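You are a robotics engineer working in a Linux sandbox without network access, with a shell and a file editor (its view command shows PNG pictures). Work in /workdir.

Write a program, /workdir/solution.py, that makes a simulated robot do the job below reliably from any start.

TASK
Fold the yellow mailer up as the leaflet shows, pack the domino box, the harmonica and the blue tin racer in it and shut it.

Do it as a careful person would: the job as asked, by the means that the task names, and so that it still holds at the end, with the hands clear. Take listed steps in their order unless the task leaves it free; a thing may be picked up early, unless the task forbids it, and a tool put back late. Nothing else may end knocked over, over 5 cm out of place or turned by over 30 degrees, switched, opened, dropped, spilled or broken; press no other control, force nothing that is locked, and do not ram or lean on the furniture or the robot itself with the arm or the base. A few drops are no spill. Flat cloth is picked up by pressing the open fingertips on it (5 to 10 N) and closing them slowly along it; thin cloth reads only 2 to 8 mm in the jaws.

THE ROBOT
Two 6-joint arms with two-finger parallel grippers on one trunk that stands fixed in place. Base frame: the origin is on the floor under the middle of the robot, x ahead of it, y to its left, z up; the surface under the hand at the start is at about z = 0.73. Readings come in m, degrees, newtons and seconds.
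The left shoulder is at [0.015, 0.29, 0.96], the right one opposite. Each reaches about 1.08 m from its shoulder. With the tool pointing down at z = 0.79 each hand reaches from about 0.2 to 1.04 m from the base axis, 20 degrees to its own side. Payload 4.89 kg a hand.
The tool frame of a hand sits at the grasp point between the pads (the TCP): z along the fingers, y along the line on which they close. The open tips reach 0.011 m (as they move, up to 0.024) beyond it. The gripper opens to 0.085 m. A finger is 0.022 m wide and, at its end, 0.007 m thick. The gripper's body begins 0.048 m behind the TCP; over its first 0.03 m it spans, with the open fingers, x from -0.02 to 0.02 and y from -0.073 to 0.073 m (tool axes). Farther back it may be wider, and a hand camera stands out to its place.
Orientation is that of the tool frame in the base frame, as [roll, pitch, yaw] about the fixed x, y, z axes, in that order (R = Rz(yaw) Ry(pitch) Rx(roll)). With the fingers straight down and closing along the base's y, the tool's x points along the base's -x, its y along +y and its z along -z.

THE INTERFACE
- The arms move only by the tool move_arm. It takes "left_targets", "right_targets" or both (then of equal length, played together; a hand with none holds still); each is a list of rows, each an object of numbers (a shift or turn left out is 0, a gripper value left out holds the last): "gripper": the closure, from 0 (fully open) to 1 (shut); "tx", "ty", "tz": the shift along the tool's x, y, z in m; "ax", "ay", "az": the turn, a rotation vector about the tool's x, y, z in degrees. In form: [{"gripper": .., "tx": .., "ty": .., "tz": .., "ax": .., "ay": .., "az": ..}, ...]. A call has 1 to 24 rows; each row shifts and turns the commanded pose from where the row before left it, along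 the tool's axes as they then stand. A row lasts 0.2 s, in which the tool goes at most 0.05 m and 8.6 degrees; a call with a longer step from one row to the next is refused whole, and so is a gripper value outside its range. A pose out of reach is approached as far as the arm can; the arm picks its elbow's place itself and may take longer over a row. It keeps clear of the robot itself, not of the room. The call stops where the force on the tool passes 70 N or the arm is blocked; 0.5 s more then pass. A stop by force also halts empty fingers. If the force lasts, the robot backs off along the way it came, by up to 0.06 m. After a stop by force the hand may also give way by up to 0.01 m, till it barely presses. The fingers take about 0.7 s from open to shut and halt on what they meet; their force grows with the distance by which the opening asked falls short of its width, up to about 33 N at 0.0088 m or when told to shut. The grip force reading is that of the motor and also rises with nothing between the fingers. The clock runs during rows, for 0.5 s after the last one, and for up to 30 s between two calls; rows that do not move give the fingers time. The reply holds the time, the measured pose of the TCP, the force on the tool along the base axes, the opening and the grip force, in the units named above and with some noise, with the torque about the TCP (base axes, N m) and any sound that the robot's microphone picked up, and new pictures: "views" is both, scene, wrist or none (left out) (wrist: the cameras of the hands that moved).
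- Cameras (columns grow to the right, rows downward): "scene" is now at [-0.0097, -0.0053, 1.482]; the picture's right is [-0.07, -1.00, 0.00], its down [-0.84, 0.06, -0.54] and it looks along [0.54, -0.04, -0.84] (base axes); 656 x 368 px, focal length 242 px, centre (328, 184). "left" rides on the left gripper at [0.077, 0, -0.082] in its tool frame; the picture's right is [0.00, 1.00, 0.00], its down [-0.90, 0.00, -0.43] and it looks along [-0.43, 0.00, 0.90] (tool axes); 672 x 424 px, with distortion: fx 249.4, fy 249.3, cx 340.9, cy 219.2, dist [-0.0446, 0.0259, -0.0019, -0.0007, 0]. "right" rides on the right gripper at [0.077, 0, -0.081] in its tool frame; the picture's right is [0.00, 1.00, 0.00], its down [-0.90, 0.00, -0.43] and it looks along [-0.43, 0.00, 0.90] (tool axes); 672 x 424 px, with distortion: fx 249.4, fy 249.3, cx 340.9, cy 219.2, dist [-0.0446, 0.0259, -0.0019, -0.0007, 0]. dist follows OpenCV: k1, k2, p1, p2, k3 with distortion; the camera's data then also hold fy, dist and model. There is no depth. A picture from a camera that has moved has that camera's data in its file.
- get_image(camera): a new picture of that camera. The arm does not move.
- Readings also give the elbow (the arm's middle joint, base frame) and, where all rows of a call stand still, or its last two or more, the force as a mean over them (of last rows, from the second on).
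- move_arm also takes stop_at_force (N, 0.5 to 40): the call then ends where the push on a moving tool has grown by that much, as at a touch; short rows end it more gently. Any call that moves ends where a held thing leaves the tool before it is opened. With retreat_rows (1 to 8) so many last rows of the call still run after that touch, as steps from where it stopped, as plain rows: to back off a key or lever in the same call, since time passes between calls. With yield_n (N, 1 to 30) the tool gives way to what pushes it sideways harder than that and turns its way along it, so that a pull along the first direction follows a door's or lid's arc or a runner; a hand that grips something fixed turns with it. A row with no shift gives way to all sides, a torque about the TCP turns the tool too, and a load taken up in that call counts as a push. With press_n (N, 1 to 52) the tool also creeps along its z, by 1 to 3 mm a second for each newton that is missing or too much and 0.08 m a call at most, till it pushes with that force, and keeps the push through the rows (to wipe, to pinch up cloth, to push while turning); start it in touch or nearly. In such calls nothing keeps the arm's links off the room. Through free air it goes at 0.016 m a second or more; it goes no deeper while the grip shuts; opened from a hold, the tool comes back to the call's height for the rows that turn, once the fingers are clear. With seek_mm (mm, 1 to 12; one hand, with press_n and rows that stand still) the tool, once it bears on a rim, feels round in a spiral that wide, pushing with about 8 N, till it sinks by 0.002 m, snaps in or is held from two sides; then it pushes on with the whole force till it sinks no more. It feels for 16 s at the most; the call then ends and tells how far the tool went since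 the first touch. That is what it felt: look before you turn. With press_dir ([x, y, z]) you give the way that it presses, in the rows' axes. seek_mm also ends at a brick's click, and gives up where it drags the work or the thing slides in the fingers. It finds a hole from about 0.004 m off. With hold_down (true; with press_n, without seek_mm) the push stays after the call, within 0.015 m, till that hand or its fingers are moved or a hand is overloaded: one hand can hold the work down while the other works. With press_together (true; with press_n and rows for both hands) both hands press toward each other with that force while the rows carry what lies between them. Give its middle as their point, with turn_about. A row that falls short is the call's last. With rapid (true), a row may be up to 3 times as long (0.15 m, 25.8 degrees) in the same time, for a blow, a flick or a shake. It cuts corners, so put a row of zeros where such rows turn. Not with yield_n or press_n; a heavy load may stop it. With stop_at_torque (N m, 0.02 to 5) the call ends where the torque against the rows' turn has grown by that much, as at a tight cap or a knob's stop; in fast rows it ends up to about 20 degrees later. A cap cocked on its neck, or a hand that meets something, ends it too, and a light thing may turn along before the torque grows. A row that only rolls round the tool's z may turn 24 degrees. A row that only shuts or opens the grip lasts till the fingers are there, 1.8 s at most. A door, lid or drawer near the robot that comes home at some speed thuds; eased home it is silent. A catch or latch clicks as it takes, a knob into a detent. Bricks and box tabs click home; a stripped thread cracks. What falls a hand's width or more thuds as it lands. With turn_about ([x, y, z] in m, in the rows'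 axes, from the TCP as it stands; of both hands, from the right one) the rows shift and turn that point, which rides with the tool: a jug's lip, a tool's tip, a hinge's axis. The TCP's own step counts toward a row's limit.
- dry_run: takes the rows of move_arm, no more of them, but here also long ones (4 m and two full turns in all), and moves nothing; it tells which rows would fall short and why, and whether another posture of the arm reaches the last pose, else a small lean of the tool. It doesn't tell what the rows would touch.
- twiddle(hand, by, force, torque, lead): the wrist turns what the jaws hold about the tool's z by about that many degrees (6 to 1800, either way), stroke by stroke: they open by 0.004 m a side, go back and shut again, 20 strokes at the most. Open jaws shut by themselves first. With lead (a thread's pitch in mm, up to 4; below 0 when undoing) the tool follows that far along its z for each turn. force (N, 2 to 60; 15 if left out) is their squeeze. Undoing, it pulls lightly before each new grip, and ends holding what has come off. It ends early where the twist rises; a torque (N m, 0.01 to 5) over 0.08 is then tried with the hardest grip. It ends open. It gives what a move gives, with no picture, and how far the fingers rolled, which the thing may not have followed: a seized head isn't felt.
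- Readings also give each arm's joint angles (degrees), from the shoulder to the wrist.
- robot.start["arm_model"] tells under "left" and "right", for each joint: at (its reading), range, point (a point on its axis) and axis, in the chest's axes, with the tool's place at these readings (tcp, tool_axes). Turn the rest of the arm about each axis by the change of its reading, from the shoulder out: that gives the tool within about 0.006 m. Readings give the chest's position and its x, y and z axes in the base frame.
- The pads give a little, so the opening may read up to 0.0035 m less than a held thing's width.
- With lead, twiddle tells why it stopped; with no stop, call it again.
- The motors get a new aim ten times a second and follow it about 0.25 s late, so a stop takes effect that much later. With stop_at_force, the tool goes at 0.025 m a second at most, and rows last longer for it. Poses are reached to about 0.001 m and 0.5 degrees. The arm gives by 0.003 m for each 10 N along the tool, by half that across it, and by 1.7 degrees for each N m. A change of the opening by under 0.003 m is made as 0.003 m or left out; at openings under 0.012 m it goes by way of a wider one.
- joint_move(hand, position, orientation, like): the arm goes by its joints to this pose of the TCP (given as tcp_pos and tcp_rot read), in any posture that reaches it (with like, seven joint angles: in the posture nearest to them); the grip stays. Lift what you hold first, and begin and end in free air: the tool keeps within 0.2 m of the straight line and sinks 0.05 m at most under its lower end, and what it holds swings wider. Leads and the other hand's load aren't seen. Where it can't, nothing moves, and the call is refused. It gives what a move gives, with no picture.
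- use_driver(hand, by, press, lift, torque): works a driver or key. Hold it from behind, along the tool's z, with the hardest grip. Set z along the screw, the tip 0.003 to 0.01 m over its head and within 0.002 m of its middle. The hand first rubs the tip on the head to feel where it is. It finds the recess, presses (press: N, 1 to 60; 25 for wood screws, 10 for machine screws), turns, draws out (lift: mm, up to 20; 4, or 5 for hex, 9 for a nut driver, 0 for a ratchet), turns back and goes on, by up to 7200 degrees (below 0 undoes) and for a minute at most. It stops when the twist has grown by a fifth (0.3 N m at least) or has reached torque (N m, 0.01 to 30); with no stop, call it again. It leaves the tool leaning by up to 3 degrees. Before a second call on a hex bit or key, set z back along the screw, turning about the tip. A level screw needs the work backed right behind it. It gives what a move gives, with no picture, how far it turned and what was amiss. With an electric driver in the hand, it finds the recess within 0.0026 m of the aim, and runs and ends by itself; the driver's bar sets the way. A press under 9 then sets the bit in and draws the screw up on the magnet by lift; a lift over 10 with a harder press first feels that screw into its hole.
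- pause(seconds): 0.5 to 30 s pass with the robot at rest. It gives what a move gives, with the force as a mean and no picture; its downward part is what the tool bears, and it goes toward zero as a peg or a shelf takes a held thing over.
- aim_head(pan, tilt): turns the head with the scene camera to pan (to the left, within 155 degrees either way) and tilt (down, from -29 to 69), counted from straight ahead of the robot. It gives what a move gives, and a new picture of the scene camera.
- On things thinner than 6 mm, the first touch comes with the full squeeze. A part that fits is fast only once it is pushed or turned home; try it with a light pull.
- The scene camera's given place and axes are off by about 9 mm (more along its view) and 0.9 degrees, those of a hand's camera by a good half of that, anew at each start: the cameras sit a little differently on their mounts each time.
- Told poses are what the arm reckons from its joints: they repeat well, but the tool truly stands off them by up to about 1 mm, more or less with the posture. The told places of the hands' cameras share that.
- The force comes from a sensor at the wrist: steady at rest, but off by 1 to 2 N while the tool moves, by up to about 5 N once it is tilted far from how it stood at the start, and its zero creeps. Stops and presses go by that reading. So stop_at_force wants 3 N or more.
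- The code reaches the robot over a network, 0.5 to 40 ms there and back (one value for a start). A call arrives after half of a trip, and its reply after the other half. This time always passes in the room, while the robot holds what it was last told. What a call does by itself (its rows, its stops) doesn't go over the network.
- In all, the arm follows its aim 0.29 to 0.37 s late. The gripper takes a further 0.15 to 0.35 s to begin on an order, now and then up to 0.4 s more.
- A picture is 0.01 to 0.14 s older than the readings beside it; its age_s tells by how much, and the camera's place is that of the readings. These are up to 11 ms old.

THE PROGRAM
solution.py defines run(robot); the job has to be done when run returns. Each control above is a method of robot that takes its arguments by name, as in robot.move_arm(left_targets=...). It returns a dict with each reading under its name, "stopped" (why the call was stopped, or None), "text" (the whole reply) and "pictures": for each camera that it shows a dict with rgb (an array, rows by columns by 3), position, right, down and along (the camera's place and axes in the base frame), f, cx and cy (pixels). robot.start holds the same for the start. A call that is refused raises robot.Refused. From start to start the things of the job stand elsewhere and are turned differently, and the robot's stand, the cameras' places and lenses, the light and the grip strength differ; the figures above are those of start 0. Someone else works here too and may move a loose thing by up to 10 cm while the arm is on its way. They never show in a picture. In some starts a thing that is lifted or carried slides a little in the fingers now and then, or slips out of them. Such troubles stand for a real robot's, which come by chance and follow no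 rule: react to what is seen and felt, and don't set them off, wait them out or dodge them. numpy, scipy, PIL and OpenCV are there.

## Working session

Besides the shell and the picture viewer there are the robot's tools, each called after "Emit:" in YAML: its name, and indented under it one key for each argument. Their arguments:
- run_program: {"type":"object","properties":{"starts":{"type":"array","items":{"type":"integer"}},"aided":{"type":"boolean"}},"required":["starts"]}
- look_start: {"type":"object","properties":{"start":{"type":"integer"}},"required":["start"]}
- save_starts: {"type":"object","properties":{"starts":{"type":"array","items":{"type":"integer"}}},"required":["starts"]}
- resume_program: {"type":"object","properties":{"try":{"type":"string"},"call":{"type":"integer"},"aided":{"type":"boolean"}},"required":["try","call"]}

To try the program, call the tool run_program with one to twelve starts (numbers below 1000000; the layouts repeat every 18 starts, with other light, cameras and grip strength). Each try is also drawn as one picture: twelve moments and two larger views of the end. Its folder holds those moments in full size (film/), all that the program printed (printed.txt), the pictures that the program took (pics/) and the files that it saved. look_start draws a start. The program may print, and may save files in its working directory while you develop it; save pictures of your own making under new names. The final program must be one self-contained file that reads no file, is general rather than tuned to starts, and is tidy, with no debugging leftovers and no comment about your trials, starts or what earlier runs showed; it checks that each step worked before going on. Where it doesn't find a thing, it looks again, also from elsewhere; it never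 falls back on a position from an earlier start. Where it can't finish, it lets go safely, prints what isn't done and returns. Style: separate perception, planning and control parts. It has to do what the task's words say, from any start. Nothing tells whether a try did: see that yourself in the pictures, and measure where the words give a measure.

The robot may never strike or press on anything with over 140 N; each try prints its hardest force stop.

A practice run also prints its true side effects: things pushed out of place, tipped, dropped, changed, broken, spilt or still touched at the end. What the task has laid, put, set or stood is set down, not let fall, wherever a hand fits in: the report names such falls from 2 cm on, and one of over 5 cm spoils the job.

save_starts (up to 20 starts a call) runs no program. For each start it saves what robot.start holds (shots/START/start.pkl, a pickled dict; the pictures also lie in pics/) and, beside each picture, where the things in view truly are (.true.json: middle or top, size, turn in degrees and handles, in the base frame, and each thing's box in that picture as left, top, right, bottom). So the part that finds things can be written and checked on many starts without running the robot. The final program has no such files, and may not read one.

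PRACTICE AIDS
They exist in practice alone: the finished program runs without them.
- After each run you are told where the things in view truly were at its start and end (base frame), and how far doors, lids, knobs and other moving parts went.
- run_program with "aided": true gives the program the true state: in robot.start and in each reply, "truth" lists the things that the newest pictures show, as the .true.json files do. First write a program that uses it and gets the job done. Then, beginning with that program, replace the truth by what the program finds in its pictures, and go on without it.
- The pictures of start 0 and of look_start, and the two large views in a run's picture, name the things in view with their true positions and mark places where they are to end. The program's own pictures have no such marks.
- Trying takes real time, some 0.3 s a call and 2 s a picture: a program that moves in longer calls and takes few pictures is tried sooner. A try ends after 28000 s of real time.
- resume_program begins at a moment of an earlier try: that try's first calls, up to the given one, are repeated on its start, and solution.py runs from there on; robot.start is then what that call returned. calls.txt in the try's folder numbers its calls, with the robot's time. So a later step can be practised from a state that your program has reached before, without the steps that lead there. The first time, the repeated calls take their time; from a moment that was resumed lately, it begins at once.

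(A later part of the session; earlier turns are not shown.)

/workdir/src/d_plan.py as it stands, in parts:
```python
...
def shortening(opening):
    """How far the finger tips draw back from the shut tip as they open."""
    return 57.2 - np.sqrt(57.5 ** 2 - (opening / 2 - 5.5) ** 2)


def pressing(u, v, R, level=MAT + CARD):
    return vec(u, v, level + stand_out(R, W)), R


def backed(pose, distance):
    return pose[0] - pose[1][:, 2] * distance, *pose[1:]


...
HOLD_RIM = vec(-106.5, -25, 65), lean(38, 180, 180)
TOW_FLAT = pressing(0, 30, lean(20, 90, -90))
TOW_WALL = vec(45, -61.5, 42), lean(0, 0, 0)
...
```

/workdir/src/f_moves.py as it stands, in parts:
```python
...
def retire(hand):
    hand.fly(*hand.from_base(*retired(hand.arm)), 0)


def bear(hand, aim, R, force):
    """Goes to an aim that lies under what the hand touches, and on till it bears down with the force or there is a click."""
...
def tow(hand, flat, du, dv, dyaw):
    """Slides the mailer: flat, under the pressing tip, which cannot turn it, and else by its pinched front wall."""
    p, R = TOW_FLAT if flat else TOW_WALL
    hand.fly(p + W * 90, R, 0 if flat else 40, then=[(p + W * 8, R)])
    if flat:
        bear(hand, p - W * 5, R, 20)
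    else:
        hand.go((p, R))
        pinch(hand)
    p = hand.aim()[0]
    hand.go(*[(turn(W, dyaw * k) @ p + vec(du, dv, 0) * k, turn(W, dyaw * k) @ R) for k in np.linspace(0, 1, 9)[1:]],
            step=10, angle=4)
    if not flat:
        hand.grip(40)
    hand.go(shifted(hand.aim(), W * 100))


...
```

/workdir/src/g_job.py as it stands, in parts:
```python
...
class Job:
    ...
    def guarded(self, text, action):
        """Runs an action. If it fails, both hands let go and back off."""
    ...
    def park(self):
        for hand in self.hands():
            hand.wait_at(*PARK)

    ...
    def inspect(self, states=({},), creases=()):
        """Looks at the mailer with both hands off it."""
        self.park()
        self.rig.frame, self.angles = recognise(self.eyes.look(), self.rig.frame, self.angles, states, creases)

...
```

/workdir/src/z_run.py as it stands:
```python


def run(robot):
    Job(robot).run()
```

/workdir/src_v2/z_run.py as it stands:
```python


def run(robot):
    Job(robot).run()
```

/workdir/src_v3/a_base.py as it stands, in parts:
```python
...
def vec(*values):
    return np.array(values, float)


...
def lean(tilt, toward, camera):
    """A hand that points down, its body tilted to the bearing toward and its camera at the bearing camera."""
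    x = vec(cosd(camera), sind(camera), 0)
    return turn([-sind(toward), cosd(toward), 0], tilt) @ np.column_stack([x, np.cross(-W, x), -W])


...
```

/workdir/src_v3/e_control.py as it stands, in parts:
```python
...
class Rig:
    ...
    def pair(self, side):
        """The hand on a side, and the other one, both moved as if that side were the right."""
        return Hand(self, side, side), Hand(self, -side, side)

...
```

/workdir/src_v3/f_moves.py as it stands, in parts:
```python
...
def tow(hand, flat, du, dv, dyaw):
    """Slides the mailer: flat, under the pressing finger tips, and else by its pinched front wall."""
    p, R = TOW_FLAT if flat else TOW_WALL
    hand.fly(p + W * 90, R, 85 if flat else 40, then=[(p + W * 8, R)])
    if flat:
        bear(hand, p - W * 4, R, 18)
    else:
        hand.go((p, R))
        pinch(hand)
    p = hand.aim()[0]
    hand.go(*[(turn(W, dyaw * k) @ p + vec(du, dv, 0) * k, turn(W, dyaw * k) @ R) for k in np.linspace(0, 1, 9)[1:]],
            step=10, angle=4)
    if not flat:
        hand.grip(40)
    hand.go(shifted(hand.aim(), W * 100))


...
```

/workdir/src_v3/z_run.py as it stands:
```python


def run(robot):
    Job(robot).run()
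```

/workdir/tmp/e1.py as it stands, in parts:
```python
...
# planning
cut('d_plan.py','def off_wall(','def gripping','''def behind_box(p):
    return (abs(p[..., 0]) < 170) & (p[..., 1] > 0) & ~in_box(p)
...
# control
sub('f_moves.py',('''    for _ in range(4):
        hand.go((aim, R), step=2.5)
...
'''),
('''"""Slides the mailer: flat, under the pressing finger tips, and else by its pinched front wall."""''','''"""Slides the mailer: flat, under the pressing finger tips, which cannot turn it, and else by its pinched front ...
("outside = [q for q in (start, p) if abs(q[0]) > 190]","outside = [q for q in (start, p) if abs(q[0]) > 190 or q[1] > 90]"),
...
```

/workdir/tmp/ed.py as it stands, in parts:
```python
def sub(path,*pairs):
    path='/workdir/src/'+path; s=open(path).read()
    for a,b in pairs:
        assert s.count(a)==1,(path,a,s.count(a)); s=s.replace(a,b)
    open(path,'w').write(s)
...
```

```bash
cd /workdir; c(){ sed -E 's/ +/ /g; s/the force on the tool//; s/\[ /[/g' | cut -c1-${1:-135}; }; for s in 122 118 111; do grep -E "^(FAILED|== #|#[0-9]+ (tow|bear))" runs/069_start$s/log.txt | head -12 | c 100; done
```

```text
#17 tow 38 l [0.3 30.3 14.4] e [0.3 0.3 0.5] 0.4 F [0. 1. 1.] w0.0/16 
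#18 bear 40 l [-0.6 30.7 6.1] e [-0.6 0.7 5.2] 0.3 F [0. -1. 14.] w0.0/12 tab 241.6,0.9 
#19 bear 41 l [-0.6 30.8 6. ] e [-0.6 0.8 7.1] 0.3 F [1. -2. 20.] w0.0/12 tab 241.6,0.9 
#20 tow 43 l [-22.1 42.5 6.1] e [1.9 0.5 7.1] 0.7 F [9. -5. 24.] w0.0/12 
#21 tow 44 l [-24.7 41.3 98.4] e [-0.7 -0.7 -0.5] 0.2 F [0. -0. -1.] w0.0/17 
== #26 settle at 446,201,-91 moved 13.2 err [0.1 0.5] 0.8 bare 0 cpu 0.1 
== #56 front_is_up at 446,201,-91 moved 0.2 err [0.9 0.7] 0.8 bare 0 cpu 0.2 front=92/91
#17 tow 40 l [0.2 29.2 13.6] e [0.2 -0.8 -0.3] 0.3 F [1. -1. -0.] w0.0/18 
#18 bear 42 l [0.5 29.3 6.3] e [0.5 -0.7 5.3] 0.3 F [1. -3. 16.] w0.0/16 tab 241.6,0.9 
#19 bear 43 l [0.4 29.3 6.3] e [0.4 -0.7 6.7] 0.3 F [1. -4. 20.] w0.0/16 tab 241.6,0.9 
#20 tow 45 l [-33.7 76.7 6.3] e [2.3 -1.3 6.7] 0.6 F [5. -8. 20.] w0.0/16 
#21 tow 47 l [-36. 77.9 99.8] e [-0. -0.1 0.3] 0.2 F [-1. 0. -1.] w0.0/19 
== #26 settle at 416,177,-101 moved 27.3 err [1.2 0. ] 0.4 bare 0 cpu 0.1 
#30 tow 62 l [0.3 30. 13.2] e [0.3 -0. -0.7] 0.2 F [0. -1. -0.] w0.0/19 
#31 bear 64 l [0.5 30.1 6.2] e [0.5 0.1 5.3] 0.2 F [1. -4. 16.] w0.0/16 tab 241.6,0.9 
#32 bear 65 l [0.6 30. 6.2] e [0.6 0. 6.7] 0.2 F [1. -5. 18.] w0.0/16 tab 241.6,0.9 
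#33 tow 67 l [-10.3 52.1 6.2] e [1.7 -1.9 6.7] 0.2 F [5. -8. 22.] w0.0/16 
#34 tow 69 l [-11.2 53.8 99.8] e [0.8 -0.2 0.3] 0.2 F [-0. 0. -0.] w0.0/19 
== #39 settle at 428,168,-101 moved 12.5 err [1.3 0.6] 0.4 bare 0 cpu 0.1 
#17 tow 39 l [-0.2 29.8 13. ] e [-0.2 -0.2 -0.9] 0.3 F [-1. -0. -0.] w0.0/30 
#18 bear 41 l [0. 30.1 5.9] e [0. 0.1 5. ] 0.4 F [1. -3. 14.] w0.0/31 tab 241.6,0.9 
#19 bear 42 l [0. 30.1 5.8] e [0. 0.1 6.9] 0.4 F [1. -5. 21.] w0.0/31 tab 241.6,0.9 
#20 tow 44 l [-44.7 43.5 6. ] e [3.3 1.5 7. ] 0.5 F [8. -1. 19.] w0.0/31 
#21 tow 46 l [-47.2 42. 98.5] e [0.8 0. -0.5] 0.4 F [1. 0. 0.] w0.0/30 
== #26 settle at 442,179,-104 moved 25.3 err [2.2 -0.9] 0.6 bare 0 cpu 0.1 
== #56 front_is_up at 442,179,-104 moved 0.8 err [2.5 -1. ] 0.6 bare 0 cpu 0.2 front=93/91
```

```bash
cd /workdir/tmp; python3 - <<'P'
from ed import *
sub('d_plan.py',("TOW_FLAT = pressing(0, 30, lean(20, 90, -90))","TOW_FLAT = backed(pressing(0, 20, lean(20, 90, -90)), -shortening(85))"))
sub('f_moves.py',("flat, under the pressing tip, which cannot turn it,","flat, under the pressing finger tips, which cannot turn it,"),
("R, 0 if flat else 40, then","R, 85 if flat else 40, then"),("bear(hand, p - W * 5, R, 20)","bear(hand, p - W * 4, R, 17)"))
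P
cd ..; ./res.sh 069_start122 15 99 99 <<'P'
def f(j):
    for arm,m in ((-1,(24,12,0)),(-1,(36,0,0)),(1,(-36,0,0)),(1,(0,36,0)),(-1,(-24,-36,0))):
        w,o=j.rig.pair(arm); j.park(); retire(o); j.guarded('t',partial(j.slide,w,True,vec(*m))); j.inspect()
P
```

```text
(no output)
```

Emit:
resume_program:
  try: "069_start122"
  call: 15
  aided: true

```text
start 122: the program ran to its end; ended at 122 s after 62 calls; force stops 0; side effects: none; picture: runs/070_start122/film.png
truly, at the start (base frame, m): yellow mailer middle [0.44, 0.213, 0.731], turned -91.0 degrees; domino box middle [0.547, -0.209, 0.748], turned -55.0 degrees; yellow mailer inside top [0.444, 0.213, 0.733], turned -91.0 degrees; harmonica middle [0.692, -0.12, 0.748], turned -54.0 degrees; blue tin racer middle [0.624, -0.162, 0.748], turned -64.0 degrees; yellow mailer left lid wing middle [0.628, 0.327, 0.731], turned to 0.0 degrees (shut 90.0, open 0.0); yellow mailer left back ear middle [0.534, 0.339, 0.731], turned to 0.0 degrees (shut 90.0, open 0.0); yellow mailer tuck flap middle [0.715, 0.21, 0.731], turned to -0.0 degrees (shut 90.0, open 0.0); mailer leaflet middle [0.902, 0.213, 0.863], turned -85.0 degrees; yellow mailer lid middle [0.626, 0.211, 0.731], turned to -0.0 degrees (shut 90.0, open 0.0); posting board middle [0.607, -0.173, 0.734], turned -58.0 degrees; yellow mailer back wall middle [0.534, 0.212, 0.731], turned to -0.0 degrees (shut 90.0, open 0.0); yellow mailer left wall top middle [0.442, 0.384, 0.731], turned to 0.0 degrees (shut 90.0, open 0.0); yellow mailer left inner wall middle [0.442, 0.42, 0.731], turned to 0.0 degrees (shut 90.0, open 0.0); yellow mailer left outer wall middle [0.441, 0.349, 0.731], turned to 0.0 degrees (shut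 90.0, open 0.0); yellow mailer right lid wing middle [0.626, 0.094, 0.731], turned to 0.0 degrees (shut 90.0, open 0.0)
truly, at the end (base frame, m): yellow mailer middle [0.463, 0.217, 0.731], turned -92.0 degrees; domino box middle [0.547, -0.209, 0.748], turned -55.0 degrees; yellow mailer inside top [0.467, 0.217, 0.733], turned -92.0 degrees; harmonica middle [0.692, -0.12, 0.748], turned -54.0 degrees; blue tin racer middle [0.624, -0.162, 0.748], turned -64.0 degrees; yellow mailer left inner wall middle [0.469, 0.424, 0.732], turned to 0.0 degrees (shut 90.0, open 0.0); yellow mailer left wall top middle [0.468, 0.389, 0.732], turned to 0.0 degrees (shut 90.0, open 0.0); yellow mailer right wall top middle [0.458, 0.045, 0.732], turned to -0.0 degrees (shut 90.0, open 0.0); yellow mailer right inner wall middle [0.457, 0.01, 0.732], turned to 0.0 degrees (shut 90.0, open 0.0); yellow mailer right outer wall middle [0.459, 0.081, 0.732], turned to 0.2 degrees (shut 90.0, open 0.0); yellow mailer left outer wall middle [0.467, 0.353, 0.732], turned to 0.0 degrees (shut 90.0, open 0.0); yellow mailer right back ear middle [0.552, 0.087, 0.732], turned to 0.4 degrees (shut 90.0, open 0.0); yellow mailer left back ear middle [0.56, 0.342, 0.732], turned to 0.1 degrees (shut 90.0, open 0.0); yellow mailer right front ear middle [0.367, 0.093, 0.732], turned to 0.3 degrees (shut 90.0, open 0.0); yellow mailer left front ear middle [0.374, 0.347, 0.732], turned to 0.1 degrees (shut 90.0, open 0.0); yellow mailer right lid wing middle [0.647, 0.096, 0.732], turned to 0.4 degrees (shut 90.0, open 0.0)
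truly, parts that move: yellow mailer left lid wing turns from 90 (shut) to 0 (open) degrees: 0 at the start, 0 to 0.3 on the way, 0.3 at the end; yellow mailer left back ear turns from 90 (shut) to 0 (open) degrees: 0 at the start, 0 to 0.1 on the way, 0.1 at the end; yellow mailer tuck flap turns from 90 (shut) to 0 (open) degrees: -0 at the start, -0 to -0 on the way, 0 at the end; yellow mailer lid turns from 90 (shut) to 0 (open) degrees: -0 at the start, -0 to -0 on the way, -0 at the end; yellow mailer back wall turns from 90 (shut) to 0 (open) degrees: -0 at the start, -0 to -0 on the way, 0 at the end; yellow mailer left wall top turns from 90 (shut) to 0 (open) degrees: 0 at the start, -0.1 to 0 on the way, 0 at the end; yellow mailer left inner wall turns from 90 (shut) to 0 (open) degrees: 0 at the start, 0 to 0 on the way, 0 at the end; yellow mailer left outer wall turns from 90 (shut) to 0 (open) degrees: 0 at the start, 0 to 0.3 on the way, 0 at the end
The mailer is folded, packed and shut.
```

```bash
cd /workdir; c(){ sed -E 's/ +/ /g; s/the force on the tool//; s/\[ /[/g' | cut -c1-${1:-135}; }; grep -E "^(FAILED|== #|#[0-9]+ tow .*(F \[.* [12][0-9]\.\]|stopped))" runs/070_start122/log.txt | head -12 | c 100
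```

```text
#19 tow 41 l [-22.8 27.2 -6.8] e [1.2 -0.3 3.7] 0.8 F [5. -3. 12.] w86.5/2 
== #25 f at 449,201,-91 moved 12.9 err [1.1 0.5] 0.6 bare 0 cpu 0.1 
#32 tow 62 l [-33.7 17. -7. ] e [2.3 1.5 4.8] 1.0 F [6. -2. 15.] w86.8/2 
== #38 f at 450,183,-90 moved 18.5 err [0.9 0.7] 0.3 bare 0 cpu 0.1 
#45 tow 81 r [-34.4 17.6 -7.3] e [1.6 2.1 5.6] 0.8 F [6. 1. 13.] w86.5/1 
== #51 f at 452,202,-91 moved 17.8 err [0.6 0.9] 0.6 bare 0 cpu 0.1 
#58 tow 98 r [-0.4 51.2 -8.7] e [-0.4 -0.2 4.4] 0.4 F [0. -5. 11.] w88.0/3 
== #65 f at 487,202,-91 moved 2.2 err [0.4 0.6] 0.1 bare 0 cpu 0.1 
== #77 f at 463,218,-92 moved 15.8 err [0.6 0.5] -0.0 bare 0 cpu 0.1 
```

```bash
cd /workdir && ls src tmp | head -100 && cat src/[a-x]_*.py src/z_run.py > solution.py && wc solution.py && python tmp/audit.py
```

```text
src:
a_base.py
b_model.py
c_see.py
c_things.py
d_plan.py
e_control.py
f_moves.py
g_job.py
y_dev.old
y_dev.py
z_run.py

tmp:
a.png
a1.txt
a2.txt
arms.py
arms2.py
audit.py
b.png
c.png
col.py
d.png
ds.py
e.png
e1.py
e10.py
e11.py
e2.py
e3.py
e4.py
e40.py
e5.py
e6.py
e7.py
e8.py
e9.py
ed.py
f.png
f119.py
feas.py
final.py
final_v1.py
g.png
geo.py
h.png
lay.py
lay0.pkl
lay1.pkl
lay10.pkl
lay11.pkl
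lay12.pkl
lay13.pkl
lay14.pkl
lay15.pkl
lay16.pkl
lay17.pkl
lay2.pkl
lay2.py
lay3.pkl
lay3.py
lay4.pkl
lay5.pkl
lay6.pkl
lay7.pkl
lay8.pkl
lay9.pkl
lk.py
log.txt
mkprobe.py
mont.py
off.py
ortho.py
probe.pkl
probe_run.py
samples.pkl
sheet0.png
sheet1.png
sol_dev.py
t1.py
t10.py
t11.py
t12.py
t13.py
t14.py
t15.py
t16.py
t17.py
t18.py
t19.py
t2.py
t20.py
t21.py
t22.py
t23.py
t3.py
t30.py
t31.py
t32.py
 1808 10246 82354 solution.pyTraceback (most recent call last):
  File "/workdir/tmp/audit.py", line 71, in <module>
    out,bad=simulate(g,room,t,st)
            ~~~~~~~~^^^^^^^^^^^^^
  File "/workdir/tmp/audit.py", line 47, in simulate
    for k,(text,act,_) in enumerate(j.steps()):
          ^^^^^^^^^^^^
ValueError: too many values to unpack (expected 3)
```

```bash
cd /workdir && sed -n 1,620p solution.py
```

```text
"""Folds a roll-end mailer, packs three things in it and shuts it.

Lengths are in mm and angles in degrees. The mailer's frame has its origin on the table under the middle of the
box's floor, U to the right, V toward the lid and W up. A hand's pose is that of the tip of its shut fingers.
"""
import re
from collections import Counter, namedtuple
from contextlib import suppress
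from functools import partial

import cv2
import numpy as np
from scipy.ndimage import map_coordinates
from scipy.optimize import least_squares
from scipy.spatial.transform import Rotation

U, V, W = np.eye(3)
HANDS = {-1: 'left', 1: 'right'}
TABLE = 730.0
TIP = 24.0


class Failed(Exception):
    """A step did not come off. The margin is how many mm more room the arms are to have in the next attempt."""
    margin = 0


class Stopped(Failed):
    """The robot stopped a move."""
    margin = 5


class Slipped(Failed):
    """A thing left the fingers."""


class OutOfReach(Failed):
    """An arm could not take a pose."""
    margin = 12


# ---------------------------------------------------------------- geometry

def sind(a):
    return np.sin(np.radians(a))


def cosd(a):
    return np.cos(np.radians(a))


def vec(*values):
    return np.array(values, float)


def unit(v):
    return np.asarray(v, float) / np.linalg.norm(v)


def turn(axis, angle):
    return Rotation.from_rotvec(np.asarray(axis, float) * angle, degrees=True).as_matrix()


def turn_between(a, b):
    """The rotation vector, in the axes of a, that takes orientation a to b."""
    return Rotation.from_matrix(a.T @ b).as_rotvec(degrees=True)


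def bearing(v):
    return np.degrees(np.arctan2(v[1], v[0]))


def wrap(angle, period=360):
    return (angle + period / 2) % period - period / 2


def lean(tilt, toward, camera):
    """A hand that points down, its body tilted to the bearing toward and its camera at the bearing camera."""
    x = vec(cosd(camera), sind(camera), 0)
    return turn([-sind(toward), cosd(toward), 0], tilt) @ np.column_stack([x, np.cross(-W, x), -W])


class Frame:
    """An upright frame on the table."""

    def __init__(self, x, y, yaw, z=TABLE):
        self.origin, self.yaw, self.axes = vec(x, y, z), yaw, turn(W, yaw)

    def to_base(self, p):
        return np.asarray(p, float) @ self.axes.T + self.origin

    def from_base(self, p):
        return (np.asarray(p, float) - self.origin) @ self.axes

    def gap(self, other):
        """How far apart two frames put a point 10 cm from the origin, at the most."""
        return np.linalg.norm(self.origin - other.origin) + 100 * abs(sind(self.yaw - other.yaw))

    def moved(self, du, dv, dyaw=0.0, dw=0.0):
        x, y, z = self.to_base([du, dv, dw])
        return Frame(x, y, self.yaw + dyaw, z)


# ---------------------------------------------------------------- the mailer

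MAT, CARD = -0.3, 2.5
HINGE = vec(0, 61.5, 66)
LID = 119.7


def mirrored(half):
    return [*half, *[(-u, v) for u, v in half[::-1]]]


def cut_panels():
    """Each panel of the blank by name: its parent, the way from its crease to its edge, the crease's place, its outline."""
    panels = {
        'floor': (None, V, 0, mirrored([(103.2, -61.5), (103.2, 61.5)])),
        'front': ('floor', -V, 61.5, mirrored([(101, -61.5), (101, -126.3), (11, -126.3), (8, -119.3), (3, -116.7)])),
        'back': ('floor', V, 61.5, mirrored([(101, 61.5), (101, 126.3)])),
        'lid': ('back', V, 126.3, mirrored([(92, 126.3), (92, 246)])),
        'flap': ('lid', V, 246, mirrored([(88, 246), (88, 282), (86.3, 290.4), (81.6, 297.6), (74.4, 302.3), (66, 304)]))}
    for side in (-1, 1):
        def add(name, parent, crease, outline):
            panels[name] = (parent, U * side, crease, [(u * side, v) for u, v in outline])

        for end, wall in ((-1, 'front'), (1, 'back')):
            outline = [(100, 64.5), (158.5, 64.5), (158.5, 107.3), (135, 121.2), (100, 124)]
            add(('ear', side, end), wall, 100, [(u, v * end) for u, v in outline])
        add(('outer', side), 'floor', 103.2, [(103.2, -63), (168.2, -63), (168.2, 63), (103.2, 63)])
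        add(('top', side), ('outer', side), 168.2, [(168.2, -58.5), (175.3, -58.5), (175.3, 58.5), (168.2, 58.5)])
        half = [(175.3, 58.5), (239, 56), (239, 46), (241.6, 44), (241.6, 23), (238.8, 21)]
        add(('inner', side), ('top', side), 175.3, [*half, *[(u, -v) for u, v in half[::-1]]])
        add(('wing', side), 'lid', 92, [(92, 128), (102, 130), (120, 141), (134, 156), (148, 178), (148, 219), (92, 239)])
    return panels


PANELS = cut_panels()


def placements(angles):
    """The rotation and shift that take each panel from the flat blank to where the creases' angles put it."""
    placed = {None: (np.eye(3), W * (MAT + CARD / 2))}
    for name, (parent, out, crease, _) in PANELS.items():
        (R, shift), fold = placed[parent], turn(np.cross(out, W), angles.get(name, 0))
        placed[name] = R @ fold, shift + R @ (out - fold @ out) * crease
    return placed


def spread(outline):
    """Points along a panel's outline with the outward normals there, and points all over the panel."""
    corners, points, normals = np.array(outline, np.float32), [], []
    winding = np.sign(cv2.contourArea(corners, True))
    for a, b in zip(corners, np.roll(corners, -1, 0)):
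        count = max(1, int(np.linalg.norm(b - a) / 5))
        points += [(*(a + (b - a) * (k + 0.5) / count), 0) for k in range(count)]
        normals += [np.cross(unit([*(b - a), 0]), W) * winding] * count
    grid = [(u, v, 0) for u in range(-240, 241, 20) for v in range(-110, 301, 20)
            if cv2.pointPolygonTest(corners, (u, v), True) > 5]
    return np.array(points), np.array(normals), np.array(grid, float).reshape(-1, 3)


SPREADS = {name: spread(panel[3]) for name, panel in PANELS.items()}


class Shape:
    """The mailer with its creases at given angles, in its own frame."""

    def __init__(self, angles):
        self.angles, edge, outward, faces, inside, self.slabs = angles, [], [], [], [], []
        for name, (R, shift) in list(placements(angles).items())[1:]:
            points, normals, grid = SPREADS[name]
            edge.append(points @ R.T + shift)
            outward.append(normals @ R.T)
            faces.append(np.tile(R[:, 2], (len(points), 1)))
            inside.append(grid @ R.T + shift)
            self.slabs.append(np.array(PANELS[name][3]) @ R[:, :2].T + shift)
        self.edge, self.outward, self.faces, self.inside = map(np.vstack, (edge, outward, faces, inside))


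# ---------------------------------------------------------------- perception: the mailer and the table

MOUNT_ERRORS = {'scene': (9, 9, 14, 1, 1, 1), 'left': (5, 5, 8, 0.6, 0.6, 0.6), 'right': (5, 5, 8, 0.6, 0.6, 0.6)}
ASTRAY = 25


def sample(image, pixels):
    """An image's values at pixels, and 0 outside it."""
    flat = np.nan_to_num(pixels, nan=-9).reshape(-1, 2)
    return map_coordinates(image, flat.T[::-1], order=1).reshape(pixels.shape[:-1])


class View:
    """A picture with the camera that took it. The mount is the camera's error: a shift and a turn in its own axes."""

    def __init__(self, camera, picture, mount):
        self.camera, self.mount, self.rgb = camera, mount, picture['rgb'].astype(np.float32)
        self.position = 1000 * np.array(picture['position'])
        self.axes = np.array([picture[axis] for axis in ('right', 'down', 'along')])
        self.focal, self.centre = vec(picture['f'], picture.get('fy', picture['f'])), vec(picture['cx'], picture['cy'])
        self.distortion = picture.get('dist', np.zeros(5))
        red, green, blue = cv2.GaussianBlur(self.rgb, (0, 0), 0.7).transpose(2, 0, 1)
        self.warmth = red - blue
        self.yellow = np.clip((self.warmth / (red + green + blue + 20) - 0.2) / 0.07, 0, 1) * (green > 0.55 * red)
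        self.green = ((green - red) / (red + green + blue + 110) > 0.042) & (green > blue)

    def project(self, points, mount=None):
        """The pixels that show points of the base frame."""
        mount = self.mount if mount is None else mount
        x, y, z = np.moveaxis(((points - self.position) @ self.axes.T - mount[:3]) @ turn(mount[3:], 1), -1, 0)
        z = np.maximum(z, 0.35 * np.hypot(x, y) + 1e-6)
        x, y = x / z, y / z
        (k1, k2, p1, p2, k3), r = self.distortion, x * x + y * y
        radial = 1 + r * (k1 + r * (k2 + r * k3))
        bent = x * radial + 2 * p1 * x * y + p2 * (r + 2 * x * x), y * radial + p1 * (r + 2 * y * y) + 2 * p2 * x * y
        return np.stack(bent, -1) * self.focal + self.centre

    def shows(self, pixels, margin=4):
        return ((pixels >= margin) & (pixels < vec(*self.yellow.shape[::-1]) - margin)).all(-1)

    def cover(self, frame, shape):
        """The pixels that the mailer covers."""
        mask = np.zeros(self.yellow.shape, np.uint8)
        for slab in shape.slabs:
            cv2.fillPoly(mask, [np.int32(self.project(frame.to_base(slab)) * 16)], 1, shift=4)
        return mask

    def silhouette(self, frame, shape):
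        """The edge points that stand against the background: their numbers, their faces, pixels and normals."""
        eye = frame.from_base(self.position) - shape.edge
        across = np.cross(eye, np.cross(shape.faces, shape.outward))
        across /= np.linalg.norm(across, axis=1, keepdims=True)
        across *= np.sign((across * shape.outward).sum(1, keepdims=True))
        face = np.sign((across * shape.faces).sum(1, keepdims=True)) * CARD / 2
        points = shape.edge + face * shape.faces
        pixels = self.project(frame.to_base(points))
        along = self.project(frame.to_base(points + np.cross(shape.faces, shape.outward))) - pixels
        normals = along[:, ::-1] * (1, -1) / (np.linalg.norm(along, axis=1, keepdims=True) + 1e-9)
        normals *= np.sign(((self.project(frame.to_base(points + across)) - pixels) * normals).sum(1, keepdims=True))
        mask = self.cover(frame, shape).astype(np.float32)
        free = sample(mask, pixels[:, None] + normals[:, None] * vec(2, 4, 6)[:, None]).max(1) < 0.1
        numbers = np.flatnonzero(free & self.shows(pixels, 8))
        return numbers, face[numbers], pixels[numbers], normals[numbers]

    def edges(self, pixels, normals, reach):
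        """How far along their normals yellow card ends, nearest to pixels; nan where it does not."""
        steps = np.arange(-reach - 4, reach + 4.1, 0.5)
        line = pixels[:, None] + normals[:, None] * steps[:, None]
        yellow, warmth = sample(self.yellow, line), sample(self.warmth, line)
        ends = (yellow[:, 2:-14] + yellow[:, 4:-12] > 1.4) & (yellow[:, 12:-4] + yellow[:, 14:-2] < 0.6)
        ends &= (yellow[:, 7:-9] >= 0.5) & (yellow[:, 8:-8] < 0.5) & self.shows(line[:, 8:-8])
        at = np.where(ends, np.abs(steps[8:-8]), 99).argmin(1)[:, None] + np.arange(2, 14)
        fall = np.maximum(-np.diff(np.take_along_axis(warmth, at, 1)), 0) ** 2 + 1e-6
        return np.where(ends.any(1), (fall * (steps[at][:, 1:] - 0.25)).sum(1) / fall.sum(1), np.nan)


def search(views, frame, shape, radius, swing):
    """The frame within a radius and a swing of the given one in which the shape best covers what is yellow."""
    shifts = np.arange(-radius, radius + 1, radius / 11)
    grid = np.stack(np.meshgrid(shifts, shifts, 0), -1).reshape(-1, 1, 3)
    yaws = np.arange(-swing, swing + 0.1, min(swing / 4, 7.5))
    scores = np.zeros((len(yaws), len(grid)))
    for view in views:
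        numbers = view.silhouette(frame, shape)[0][::3]
        ring = shape.edge[numbers] + 14 * shape.outward[numbers]
        points = np.vstack([shape.inside[::2], ring])
        weights = np.r_[np.ones(len(points) - len(ring)), -np.ones(len(ring))]
        for score, yaw in zip(scores, yaws):
            pixels = view.project(frame.to_base(points @ turn(W, yaw).T + grid))
            score += sample(view.yellow, pixels) @ weights
    best_yaw, best = np.unravel_index(scores.argmax(), scores.shape)
    return frame.moved(*grid[best, 0, :2], yaws[best_yaw])


def fit(views, frame, angles, creases=(), cameras=(), reaches=(12, 6, 3, 3)):
    """Fits the mailer's frame, the angles of some creases and the mounts of some cameras to the edges in the views.

    Returns the frame, the angles and the share of the silhouette that lies on an edge. The mounts change in place.
    """
    mounts = {view.camera: view.mount for view in views}
    spreads = np.r_[30, 30, 10, [8] * len(creases), np.ravel([MOUNT_ERRORS[camera] for camera in cameras])]
    limits = np.r_[[np.inf] * 3, [16] * len(creases), [np.inf] * 6 * len(cameras)]

    def unpack(x):
        found = {**angles, **{name: angles.get(name, 0) + change for name, change in zip(creases, x[3:])}}
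        return frame.moved(*x[:3]), found, {**mounts, **dict(zip(cameras, x[3 + len(creases):].reshape(-1, 6)))}

    def errors(x):
        place, found, mount = unpack(x)
        form = Shape(found) if creases else shape
        misses = [((view.project(place.to_base(form.edge[numbers] + face * form.faces[numbers]), mount[view.camera])
                    - pixels) * normals).sum(1) for view, numbers, face, pixels, normals in matches]
        return np.concatenate([*misses, x / spreads])

    x = np.r_[np.zeros(3 + len(creases)), np.ravel([mounts[camera] for camera in cameras])]
    for reach in reaches:
        place, found, _ = unpack(x)
        shape, matches, expected = Shape(found), [], 0
        for view in views:
            numbers, face, pixels, normals = view.silhouette(place, shape)
            offsets = view.edges(pixels, normals, reach)
            seen = np.isfinite(offsets)
            matches.append((view, numbers[seen], face[seen], (pixels + normals * offsets[:, None])[seen], normals[seen]))
            expected += len(numbers)
        result = least_squares(errors, x, bounds=(-limits, limits), loss='cauchy', f_scale=reach / 4, x_scale=spreads, max_nfev=15)
        x = result.x
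        for camera in cameras:
            mounts[camera][:] = unpack(x)[2][camera]
    return *unpack(x)[:2], (np.abs(result.fun[:-len(x)]) < 1.5).sum() / max(expected, 1)


def misfit(views, frame, angles):
    """The areas, in cm2, in which the views show the mat where the mailer should be, and yellow where it should not."""
    shape, areas = Shape(angles), np.zeros(2)
    for view in views:
        cover, scale = view.cover(frame, shape), np.linalg.norm(view.position - frame.origin) / view.focal[0] / 10
        areas += scale ** 2 * vec((view.green & cv2.erode(cover, None)).sum(), view.yellow[cv2.dilate(cover, None) == 0].sum())
    return areas


def recognise(views, frame, angles, states, creases):
    """Tells in which of some states the mailer is, the first being the likeliest, and fits its frame and some creases."""
    def likeliest(place):
        costs = [misfit(views, place, {**angles, **state}).sum() + 4 * (state is not states[0]) for state in states]
        return fit(views, place, {**angles, **states[np.argmin(costs)]}, creases)[:2]

    found = [likeliest(frame)]
    if misfit(views, *found[0])[0] > ASTRAY:
        for guess in ({**angles, **states[0]}, angles):
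            shape = Shape(guess)
            found.append(likeliest(search(views, search(views, frame, shape, 130, 45), shape, 22, 8)))
    best = min(found, key=lambda candidate: misfit(views, *candidate).sum())
    if misfit(views, *best)[0] > 4 * ASTRAY:
        raise Failed('the mailer does not look as it should')
    return best


def table_map(view, image, level=0.0):
    """An image of a view as seen from above, with a pixel for each 4 mm of the table, and those pixels' places."""
    places = np.stack(np.meshgrid(np.arange(100, 1200, 4.0), np.arange(-800, 800, 4.0), TABLE + level, indexing='ij'), -1)[:, :, 0]
    pixels = view.project(places).astype(np.float32)
    return cv2.remap(image.astype(np.float32), pixels, None, cv2.INTER_LINEAR), places


def find_blank(view):
    """The frame of the flat blank, or None."""
    yellow, places = table_map(view, view.yellow)
    count, labels, stats, _ = cv2.connectedComponentsWithStats(cv2.erode(np.uint8(yellow > 0.5), np.ones((3, 3))))
    if count < 2:
        return None
    x, y, _ = places[labels == 1 + stats[1:, cv2.CC_STAT_AREA].argmax()].mean(0)
    flat = Shape({})
    frame = search([view], search([view], Frame(x, y, -90), flat, 110, 180), flat, 22, 8)
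    frame, _, share = fit([view], frame, {}, reaches=(5, 3))
    return frame if share > 0.3 else None


class Eyes:
    """Takes pictures, and keeps what is known of how the cameras sit."""

    def __init__(self, robot):
        self.robot, self.mounts = robot, {camera: np.zeros(6) for camera in MOUNT_ERRORS}

    def look(self, *cameras):
        return [View(camera, self.robot.get_image(camera=camera)['pictures'][camera], self.mounts[camera])
                for camera in cameras or self.mounts]


class Room:
    """Where the mat is and what else stands on it, as distances over the table."""

    def __init__(self, view, frame):
        green, places = table_map(view, view.green)
        blank = table_map(view, view.cover(frame, Shape({})))[0] > 0.5
        green = cv2.morphologyEx(np.uint8(green > 0.5), cv2.MORPH_CLOSE, np.ones((3, 3)))
        free = cv2.morphologyEx(green, cv2.MORPH_OPEN, np.ones((4, 4))) | cv2.dilate(np.uint8(blank), np.ones((7, 7)))
        labels = cv2.connectedComponents(free)[1]
        corners = cv2.findNonZero(green * (labels == np.median(labels[blank])))
        if corners is None:
            raise Failed('the mat under the mailer is not to be seen')
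        mat = cv2.fillConvexPoly(np.zeros_like(green), cv2.convexHull(corners), 1)
        taken = cv2.morphologyEx(cv2.erode(mat, np.ones((5, 5))) * (1 - free), cv2.MORPH_OPEN, np.ones((4, 4)))
        self.corner = places[0, 0]
        self.support, self.space = (4 * cv2.distanceTransform(mask, cv2.DIST_L2, 5) for mask in (mat, 1 - taken))

    def at(self, distances, points):
        return sample(distances, (points - self.corner)[..., 1::-1] / 4)


# ---------------------------------------------------------------- perception: the things to pack

BLUE, PALE, RED, BROWN, TAN, DARK = range(6)
MAT_COLOUR = vec(67, 96, 78)
MAT_MIDDLE = vec(560, 0, TABLE)
BOARD = 8.0

# A thing has a length, a width, a width where it is gripped, a place along U in the box, and a lane there.
Thing = namedtuple('Thing', 'name length width grip slot lane')
DOMINO, HARMONICA, RACER = THINGS = (Thing('domino box', 96, 50, 50, 1, (-32, 34)),
                                     Thing('harmonica', 102, 28, 28, -60, (-88, -30)),
                                     Thing('racer', 85, 36, 24, 59, (32, 88)))

# A face that a thing may turn upward has a height at which its marks are seen, the score of a sure match, and marks.
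# A mark is a patch (its offset across, length, width) that has more of a feature than what lies on each side of it,
# by about the contrast given. The faces that are least easily mistaken come first.
Face = namedtuple('Face', 'thing top sure marks')
FACES = (Face(DOMINO, 20, 0.6, [(PALE, -10.5, 38, 19, 0.16), (RED, 12, 78, 11, 0.025)]),
         Face(RACER, 14, 0.38, [(BLUE, 0, 81, 23, 0.6)]),
         Face(RACER, 28, 0.65, [(BLUE, 0, 76, 12, 0.3)]),
         Face(DOMINO, 20, 0.6, [(TAN, 0, 94, 48, 0.5)]),
         Face(HARMONICA, 17, 0.62, [(PALE, 0, 100, 26, 0.13)]),
         Face(HARMONICA, 28, 0.5, [(BROWN, 0, 100, 8, 0.045)]))

# A match is sure from a quality of 1 on.
Match = namedtuple('Match', 'quality place face')


def quality(match):
    return match.quality


def features(view, pixels):
    """Each feature at some pixels, with the colours balanced so that the mat has its usual one."""
    gains = MAT_COLOUR / np.median(view.rgb[view.green], 0) if view.green.mean() > 0.01 else 1
    smooth = cv2.GaussianBlur(np.float32(view.rgb * gains), (0, 0), 0.7)
    rgb = cv2.remap(smooth, pixels, None, cv2.INTER_LINEAR, borderMode=cv2.BORDER_REPLICATE)
    total = rgb.sum(2) + 12
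    red, green, blue = rgb.transpose(2, 0, 1) / total
    return (np.clip((blue - red - 0.07) / 0.1, 0, 1), -np.sqrt(np.ptp(rgb, axis=2) / total + 0.01),
            np.clip(red - green, 0, 1), np.clip(red - green - 0.6 * abs(green - blue), 0, 1),
            np.exp(-((red - blue - 0.22) / 0.09) ** 2), -np.log(total))


def square(count, step):
    span = np.arange(-count, count + 1) * step
    return np.stack(np.meshgrid(span, span, 0, indexing='ij'), -1)[:, :, 0]


def likeness(images, face, yaw, step, paper):
    """For each place, how well all sides of a face's marks stand out if it lies there at a yaw: up to about 1.

    Where there is white paper about, the harmonica is told from it by a dark end.
    """
    def patch(u, v, length, width):
        inside = np.clip(0.5 - np.maximum(abs(along - u) - length / 2, abs(across - v) - width / 2) / step, 0, 1)
        return np.float32(inside / inside.sum())

    def contrast(feature, usual, inner, outer):
        return np.tanh(cv2.matchTemplate(images[feature], patch(*inner) - patch(*outer), cv2.TM_CCORR) / usual)

    along, across, _ = np.moveaxis(square(int(62 / step), step) @ turn(W, yaw), -1, 0)
    sides, shades = [], [1]
    for feature, v, length, width, usual in face.marks:
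        for end in (-1, 1):
            half, tip = end * length / 4, end * length / 2
            sides += [contrast(feature, usual, (half, v, length / 2, width), (half, v + flank, length / 2, 6))
                      for flank in (-width / 2 - 4, width / 2 + 4)]
            sides.append(contrast(feature, usual, (tip - 8 * end, v, 16, width), (tip + 4 * end, v, 6, width)))
    if face.thing is HARMONICA and paper:
        shades = [contrast(DARK, 0.4, (tip, 0, 13, 10), (tip, flank, 9, 6)) for tip in (-44, 44) for flank in (-21, 21)]
    return (np.min(sides, 0) + np.mean(sides, 0)) / 2 - 0.8 * np.clip(0.3 - np.max(shades, 0), 0, 0.6)


def spot(view, face, centre, radius, step, yaws, paper, allowed):
    """The best match of a face of a thing that lies at the centre's height, within a radius of it and clear of the fingers."""
    rim = int(62 / step)
    places = centre + square(int(radius / step) + rim, step)
    pixels = view.project(places + W * face.top).astype(np.float32)
    images = features(view, pixels)
    places, pixels = places[rim:-rim, rim:-rim], pixels[rim:-rim, rim:-rim]
    shown = view.shows(pixels, 10) & ((pixels[..., 1] < view.centre[1] + 50) | (view.camera == 'scene'))
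    scores = np.array([likeness(images, face, yaw, step, paper) for yaw in yaws])
    scores = np.where(shown & (np.linalg.norm(places - centre, axis=-1) <= radius) & allowed(places), scores, -1)
    best, *at = np.unravel_index(scores.argmax(), scores.shape)
    x, y, z = places[tuple(at)]
    return Match(scores.max() / face.sure, Frame(x, y, yaws[best], z), face)


def find_things(view, centre, radius, allowed, paper):
    """The best match of each thing within a radius of a centre. None is looked for where another one surely lies."""
    def vacant(places):
        taken = [(abs(match.place.from_base(places)[..., :2]) < (thing.length / 2, thing.width / 2 + 4)).all(-1)
                 for thing, match in matches.items() if match.quality > 1]
        return allowed(places) & ~np.any(taken, 0)

    matches = dict.fromkeys(THINGS, Match(-np.inf, None, None))
    for face in FACES:
        if matches[face.thing].quality <= 1:
            coarse = spot(view, face, centre, radius, 4 if radius > 200 else 3, np.arange(0, 360, 10), paper, vacant).place
            fine = spot(view, face, coarse.origin, 7, 1, coarse.yaw + np.arange(-8, 8.1, 2), paper, vacant)
            matches[face.thing] = max(matches[face.thing], fine, key=quality)
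    return matches


def corners(thing, place, margin=0.0):
    return place.to_base([((thing.length / 2 + margin) * u, (thing.width / 2 + margin) * v, 0) for u in (-1, 1) for v in (-1, 1)])


def find_on_table(view, centre, radius, allowed):
    """Matches at the height of what each thing lies on, which is the mat if it is green all round and else the board."""
    def grounded(thing, match):
        green = sample(np.float32(view.green), view.project(corners(thing, match.place, 5))).mean()
        top, height = match.place.origin + W * match.face.top, TABLE + (0 if green > 0.4 else BOARD)
        x, y, _ = top + (view.position - top) * (height + match.face.top - top[2]) / (view.position - top)[2]
        return match._replace(place=Frame(x, y, match.place.yaw, height))

    matches = find_things(view, vec(*centre[:2], TABLE + BOARD), radius, allowed, paper=True)
    return {thing: grounded(thing, match) for thing, match in matches.items()}


def find_in_box(view, frame):
    """Matches on the box's floor. The harmonica mirrors the lid at its far end, so it is placed by its near one."""
    def by_near_end(thing, match):
        place, steps = match.place, np.arange(-20, 21)
        slant = -place.axes[:, 0] @ frame.axes[:, 1]
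        along = place.axes[:, 0] * np.sign(slant)
        line = place.origin + W * match.face.top + along * (thing.length / 2 + steps[:, None])
        beyond = sample(view.yellow, view.project(line)) > 0.5
        if thing is not HARMONICA or abs(slant) < 0.7 or beyond[0] or not beyond.any():
            return match
        x, y, z = place.origin + along * (steps[beyond.argmax()] - 1.5)
        return match._replace(place=Frame(x, y, place.yaw, z))

    matches = find_things(view, frame.to_base(W * (MAT + CARD)), 90,
                          lambda places: (abs(frame.from_base(places)[..., :2]) < (84, 50)).all(-1), paper=False)
    return {thing: by_near_end(thing, match) for thing, match in matches.items()}


# ---------------------------------------------------------------- planning: poses of the hands
# Each is given for the right hand at work and the left one holding; Hand mirrors them for the other way round.

UPRIGHT = lean(0, 0, -90)
PARK = vec(185, 40, 185), UPRIGHT
OTHER_PARK = vec(-185, 40, 185), UPRIGHT
ASIDE = vec(-260, 10, 185), UPRIGHT


def retired(arm):
    """A pose of the base frame, out at an arm's own side."""
    return vec(470, -480 * arm, 980), lean(0, 0, 180)


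def stand_out(R, direction):
    """How far the shut tip stands out from its middle in a direction."""
    return 11 * abs(R[:, 0] @ direction) + 7.5 * abs(R[:, 1] @ direction)


def shortening(opening):
    """How far the finger tips draw back from the shut tip as they open."""
    return 57.2 - np.sqrt(57.5 ** 2 - (opening / 2 - 5.5) ** 2)


def pressing(u, v, R, level=MAT + CARD):
    return vec(u, v, level + stand_out(R, W)), R


def backed(pose, distance):
    return pose[0] - pose[1][:, 2] * distance, *pose[1:]


def shifted(pose, shift):
    return pose[0] + shift, *pose[1:]


HOLD_BEHIND = pressing(30, 45, lean(35, 115, 160))
HOLD_LID = pressing(0, 175, lean(35, -120, -120))
HOLD_SIDE = pressing(-158, -15, lean(40, 180, -90))
HOLD_UNDER_LID = pressing(-62, -33, lean(14, 180, -90))
HOLD_FLOOR = pressing(-25, -8, lean(22, 180, 180))
HOLD_RIM = vec(-106.5, -25, 65), lean(38, 180, 180)
TOW_FLAT = backed(pressing(0, 20, lean(20, 90, -90)), -shortening(85))
TOW_WALL = vec(45, -61.5, 42), lean(0, 0, 0)

Flap = namedtuple('Flap', 'crease out length tool force top sink')
FRONT_FLAP = Flap(vec(30, -61.5, 0), -V, 65, UPRIGHT, 23, 80, 0)
TUCK_FLAP = Flap(vec(0, 246, 0), V, 58, lean(20, 0, -90), 23, 84, 0.3)
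SIDE_FLAP = Flap(vec(172.5, 0, 0), U, 66.8, lean(0, 0, 0), 15, 88, 0)


def prying(flap, angle=0.0, depth=0.0):
    """The side of the tip against the edge of a flap that stands at an angle. A pulling arm rises, so it aims lower."""
    radius, level = flap.length - depth, MAT + 0.2 - flap.sink * max(depth, 0) * cosd(angle)
    return (flap.crease + flap.out * (stand_out(flap.tool, flap.out) + radius * cosd(angle))
            + W * (level + stand_out(flap.tool, W) + radius * sind(angle)), flap.tool)


def prying_from_above(flap):
    return [shifted(prying(flap, depth=-6), W * height) for height in (90, 4)]


def behind_front(angle):
    """The tip against the outside of the front wall."""
    return vec(30, -72.5 - 55 * cosd(angle) - 1.25 * sind(angle), 1.25 + 55 * sind(angle) - 1.25 * cosd(angle)), UPRIGHT


def swinging_lid(angle):
    """The tuck flap pinched, with the back wall and the lid in one line at an angle."""
    flap = np.clip(angle - 10, 90, 101)
    return (vec(0, 61.5 + 184.5 * cosd(angle) + 31.5 * cosd(flap), 1 + 184.5 * sind(angle) + 31.5 * sind(flap)),
            turn(U, flap - 90) @ lean(28, 0, 0))


CLEAR_OF_LID = vec(200, 60, 260), swinging_lid(80)[1]


def behind_back(angle):
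    """The tip against the outside of the back wall, from under the lid."""
    R, face = lean(45, 62, 35), vec(0, sind(angle), -cosd(angle))
    return vec(-45, 61.5 + 52 * cosd(angle), 1.25 + 52 * sind(angle)) + face * (CARD / 2 + stand_out(R, face)), R


BESIDE_LID = vec(215, 150, 60), behind_back(0)[1]
UNDER_LID = vec(-20, 150, 45), behind_back(0)[1]


def behind_ear(end, angle, radius=43):
    """The tip against the outside of the ear at the front (end -1) or at the back (1)."""
    R = lean(48, 14 if end < 0 else 0, -90)
    along, face = vec(cosd(angle), -end * sind(angle), 0), vec(sind(angle), end * cosd(angle), 0)
    return vec(100, 64 * end, 13) + along * radius + face * (CARD / 2 + stand_out(R, face)), R
```

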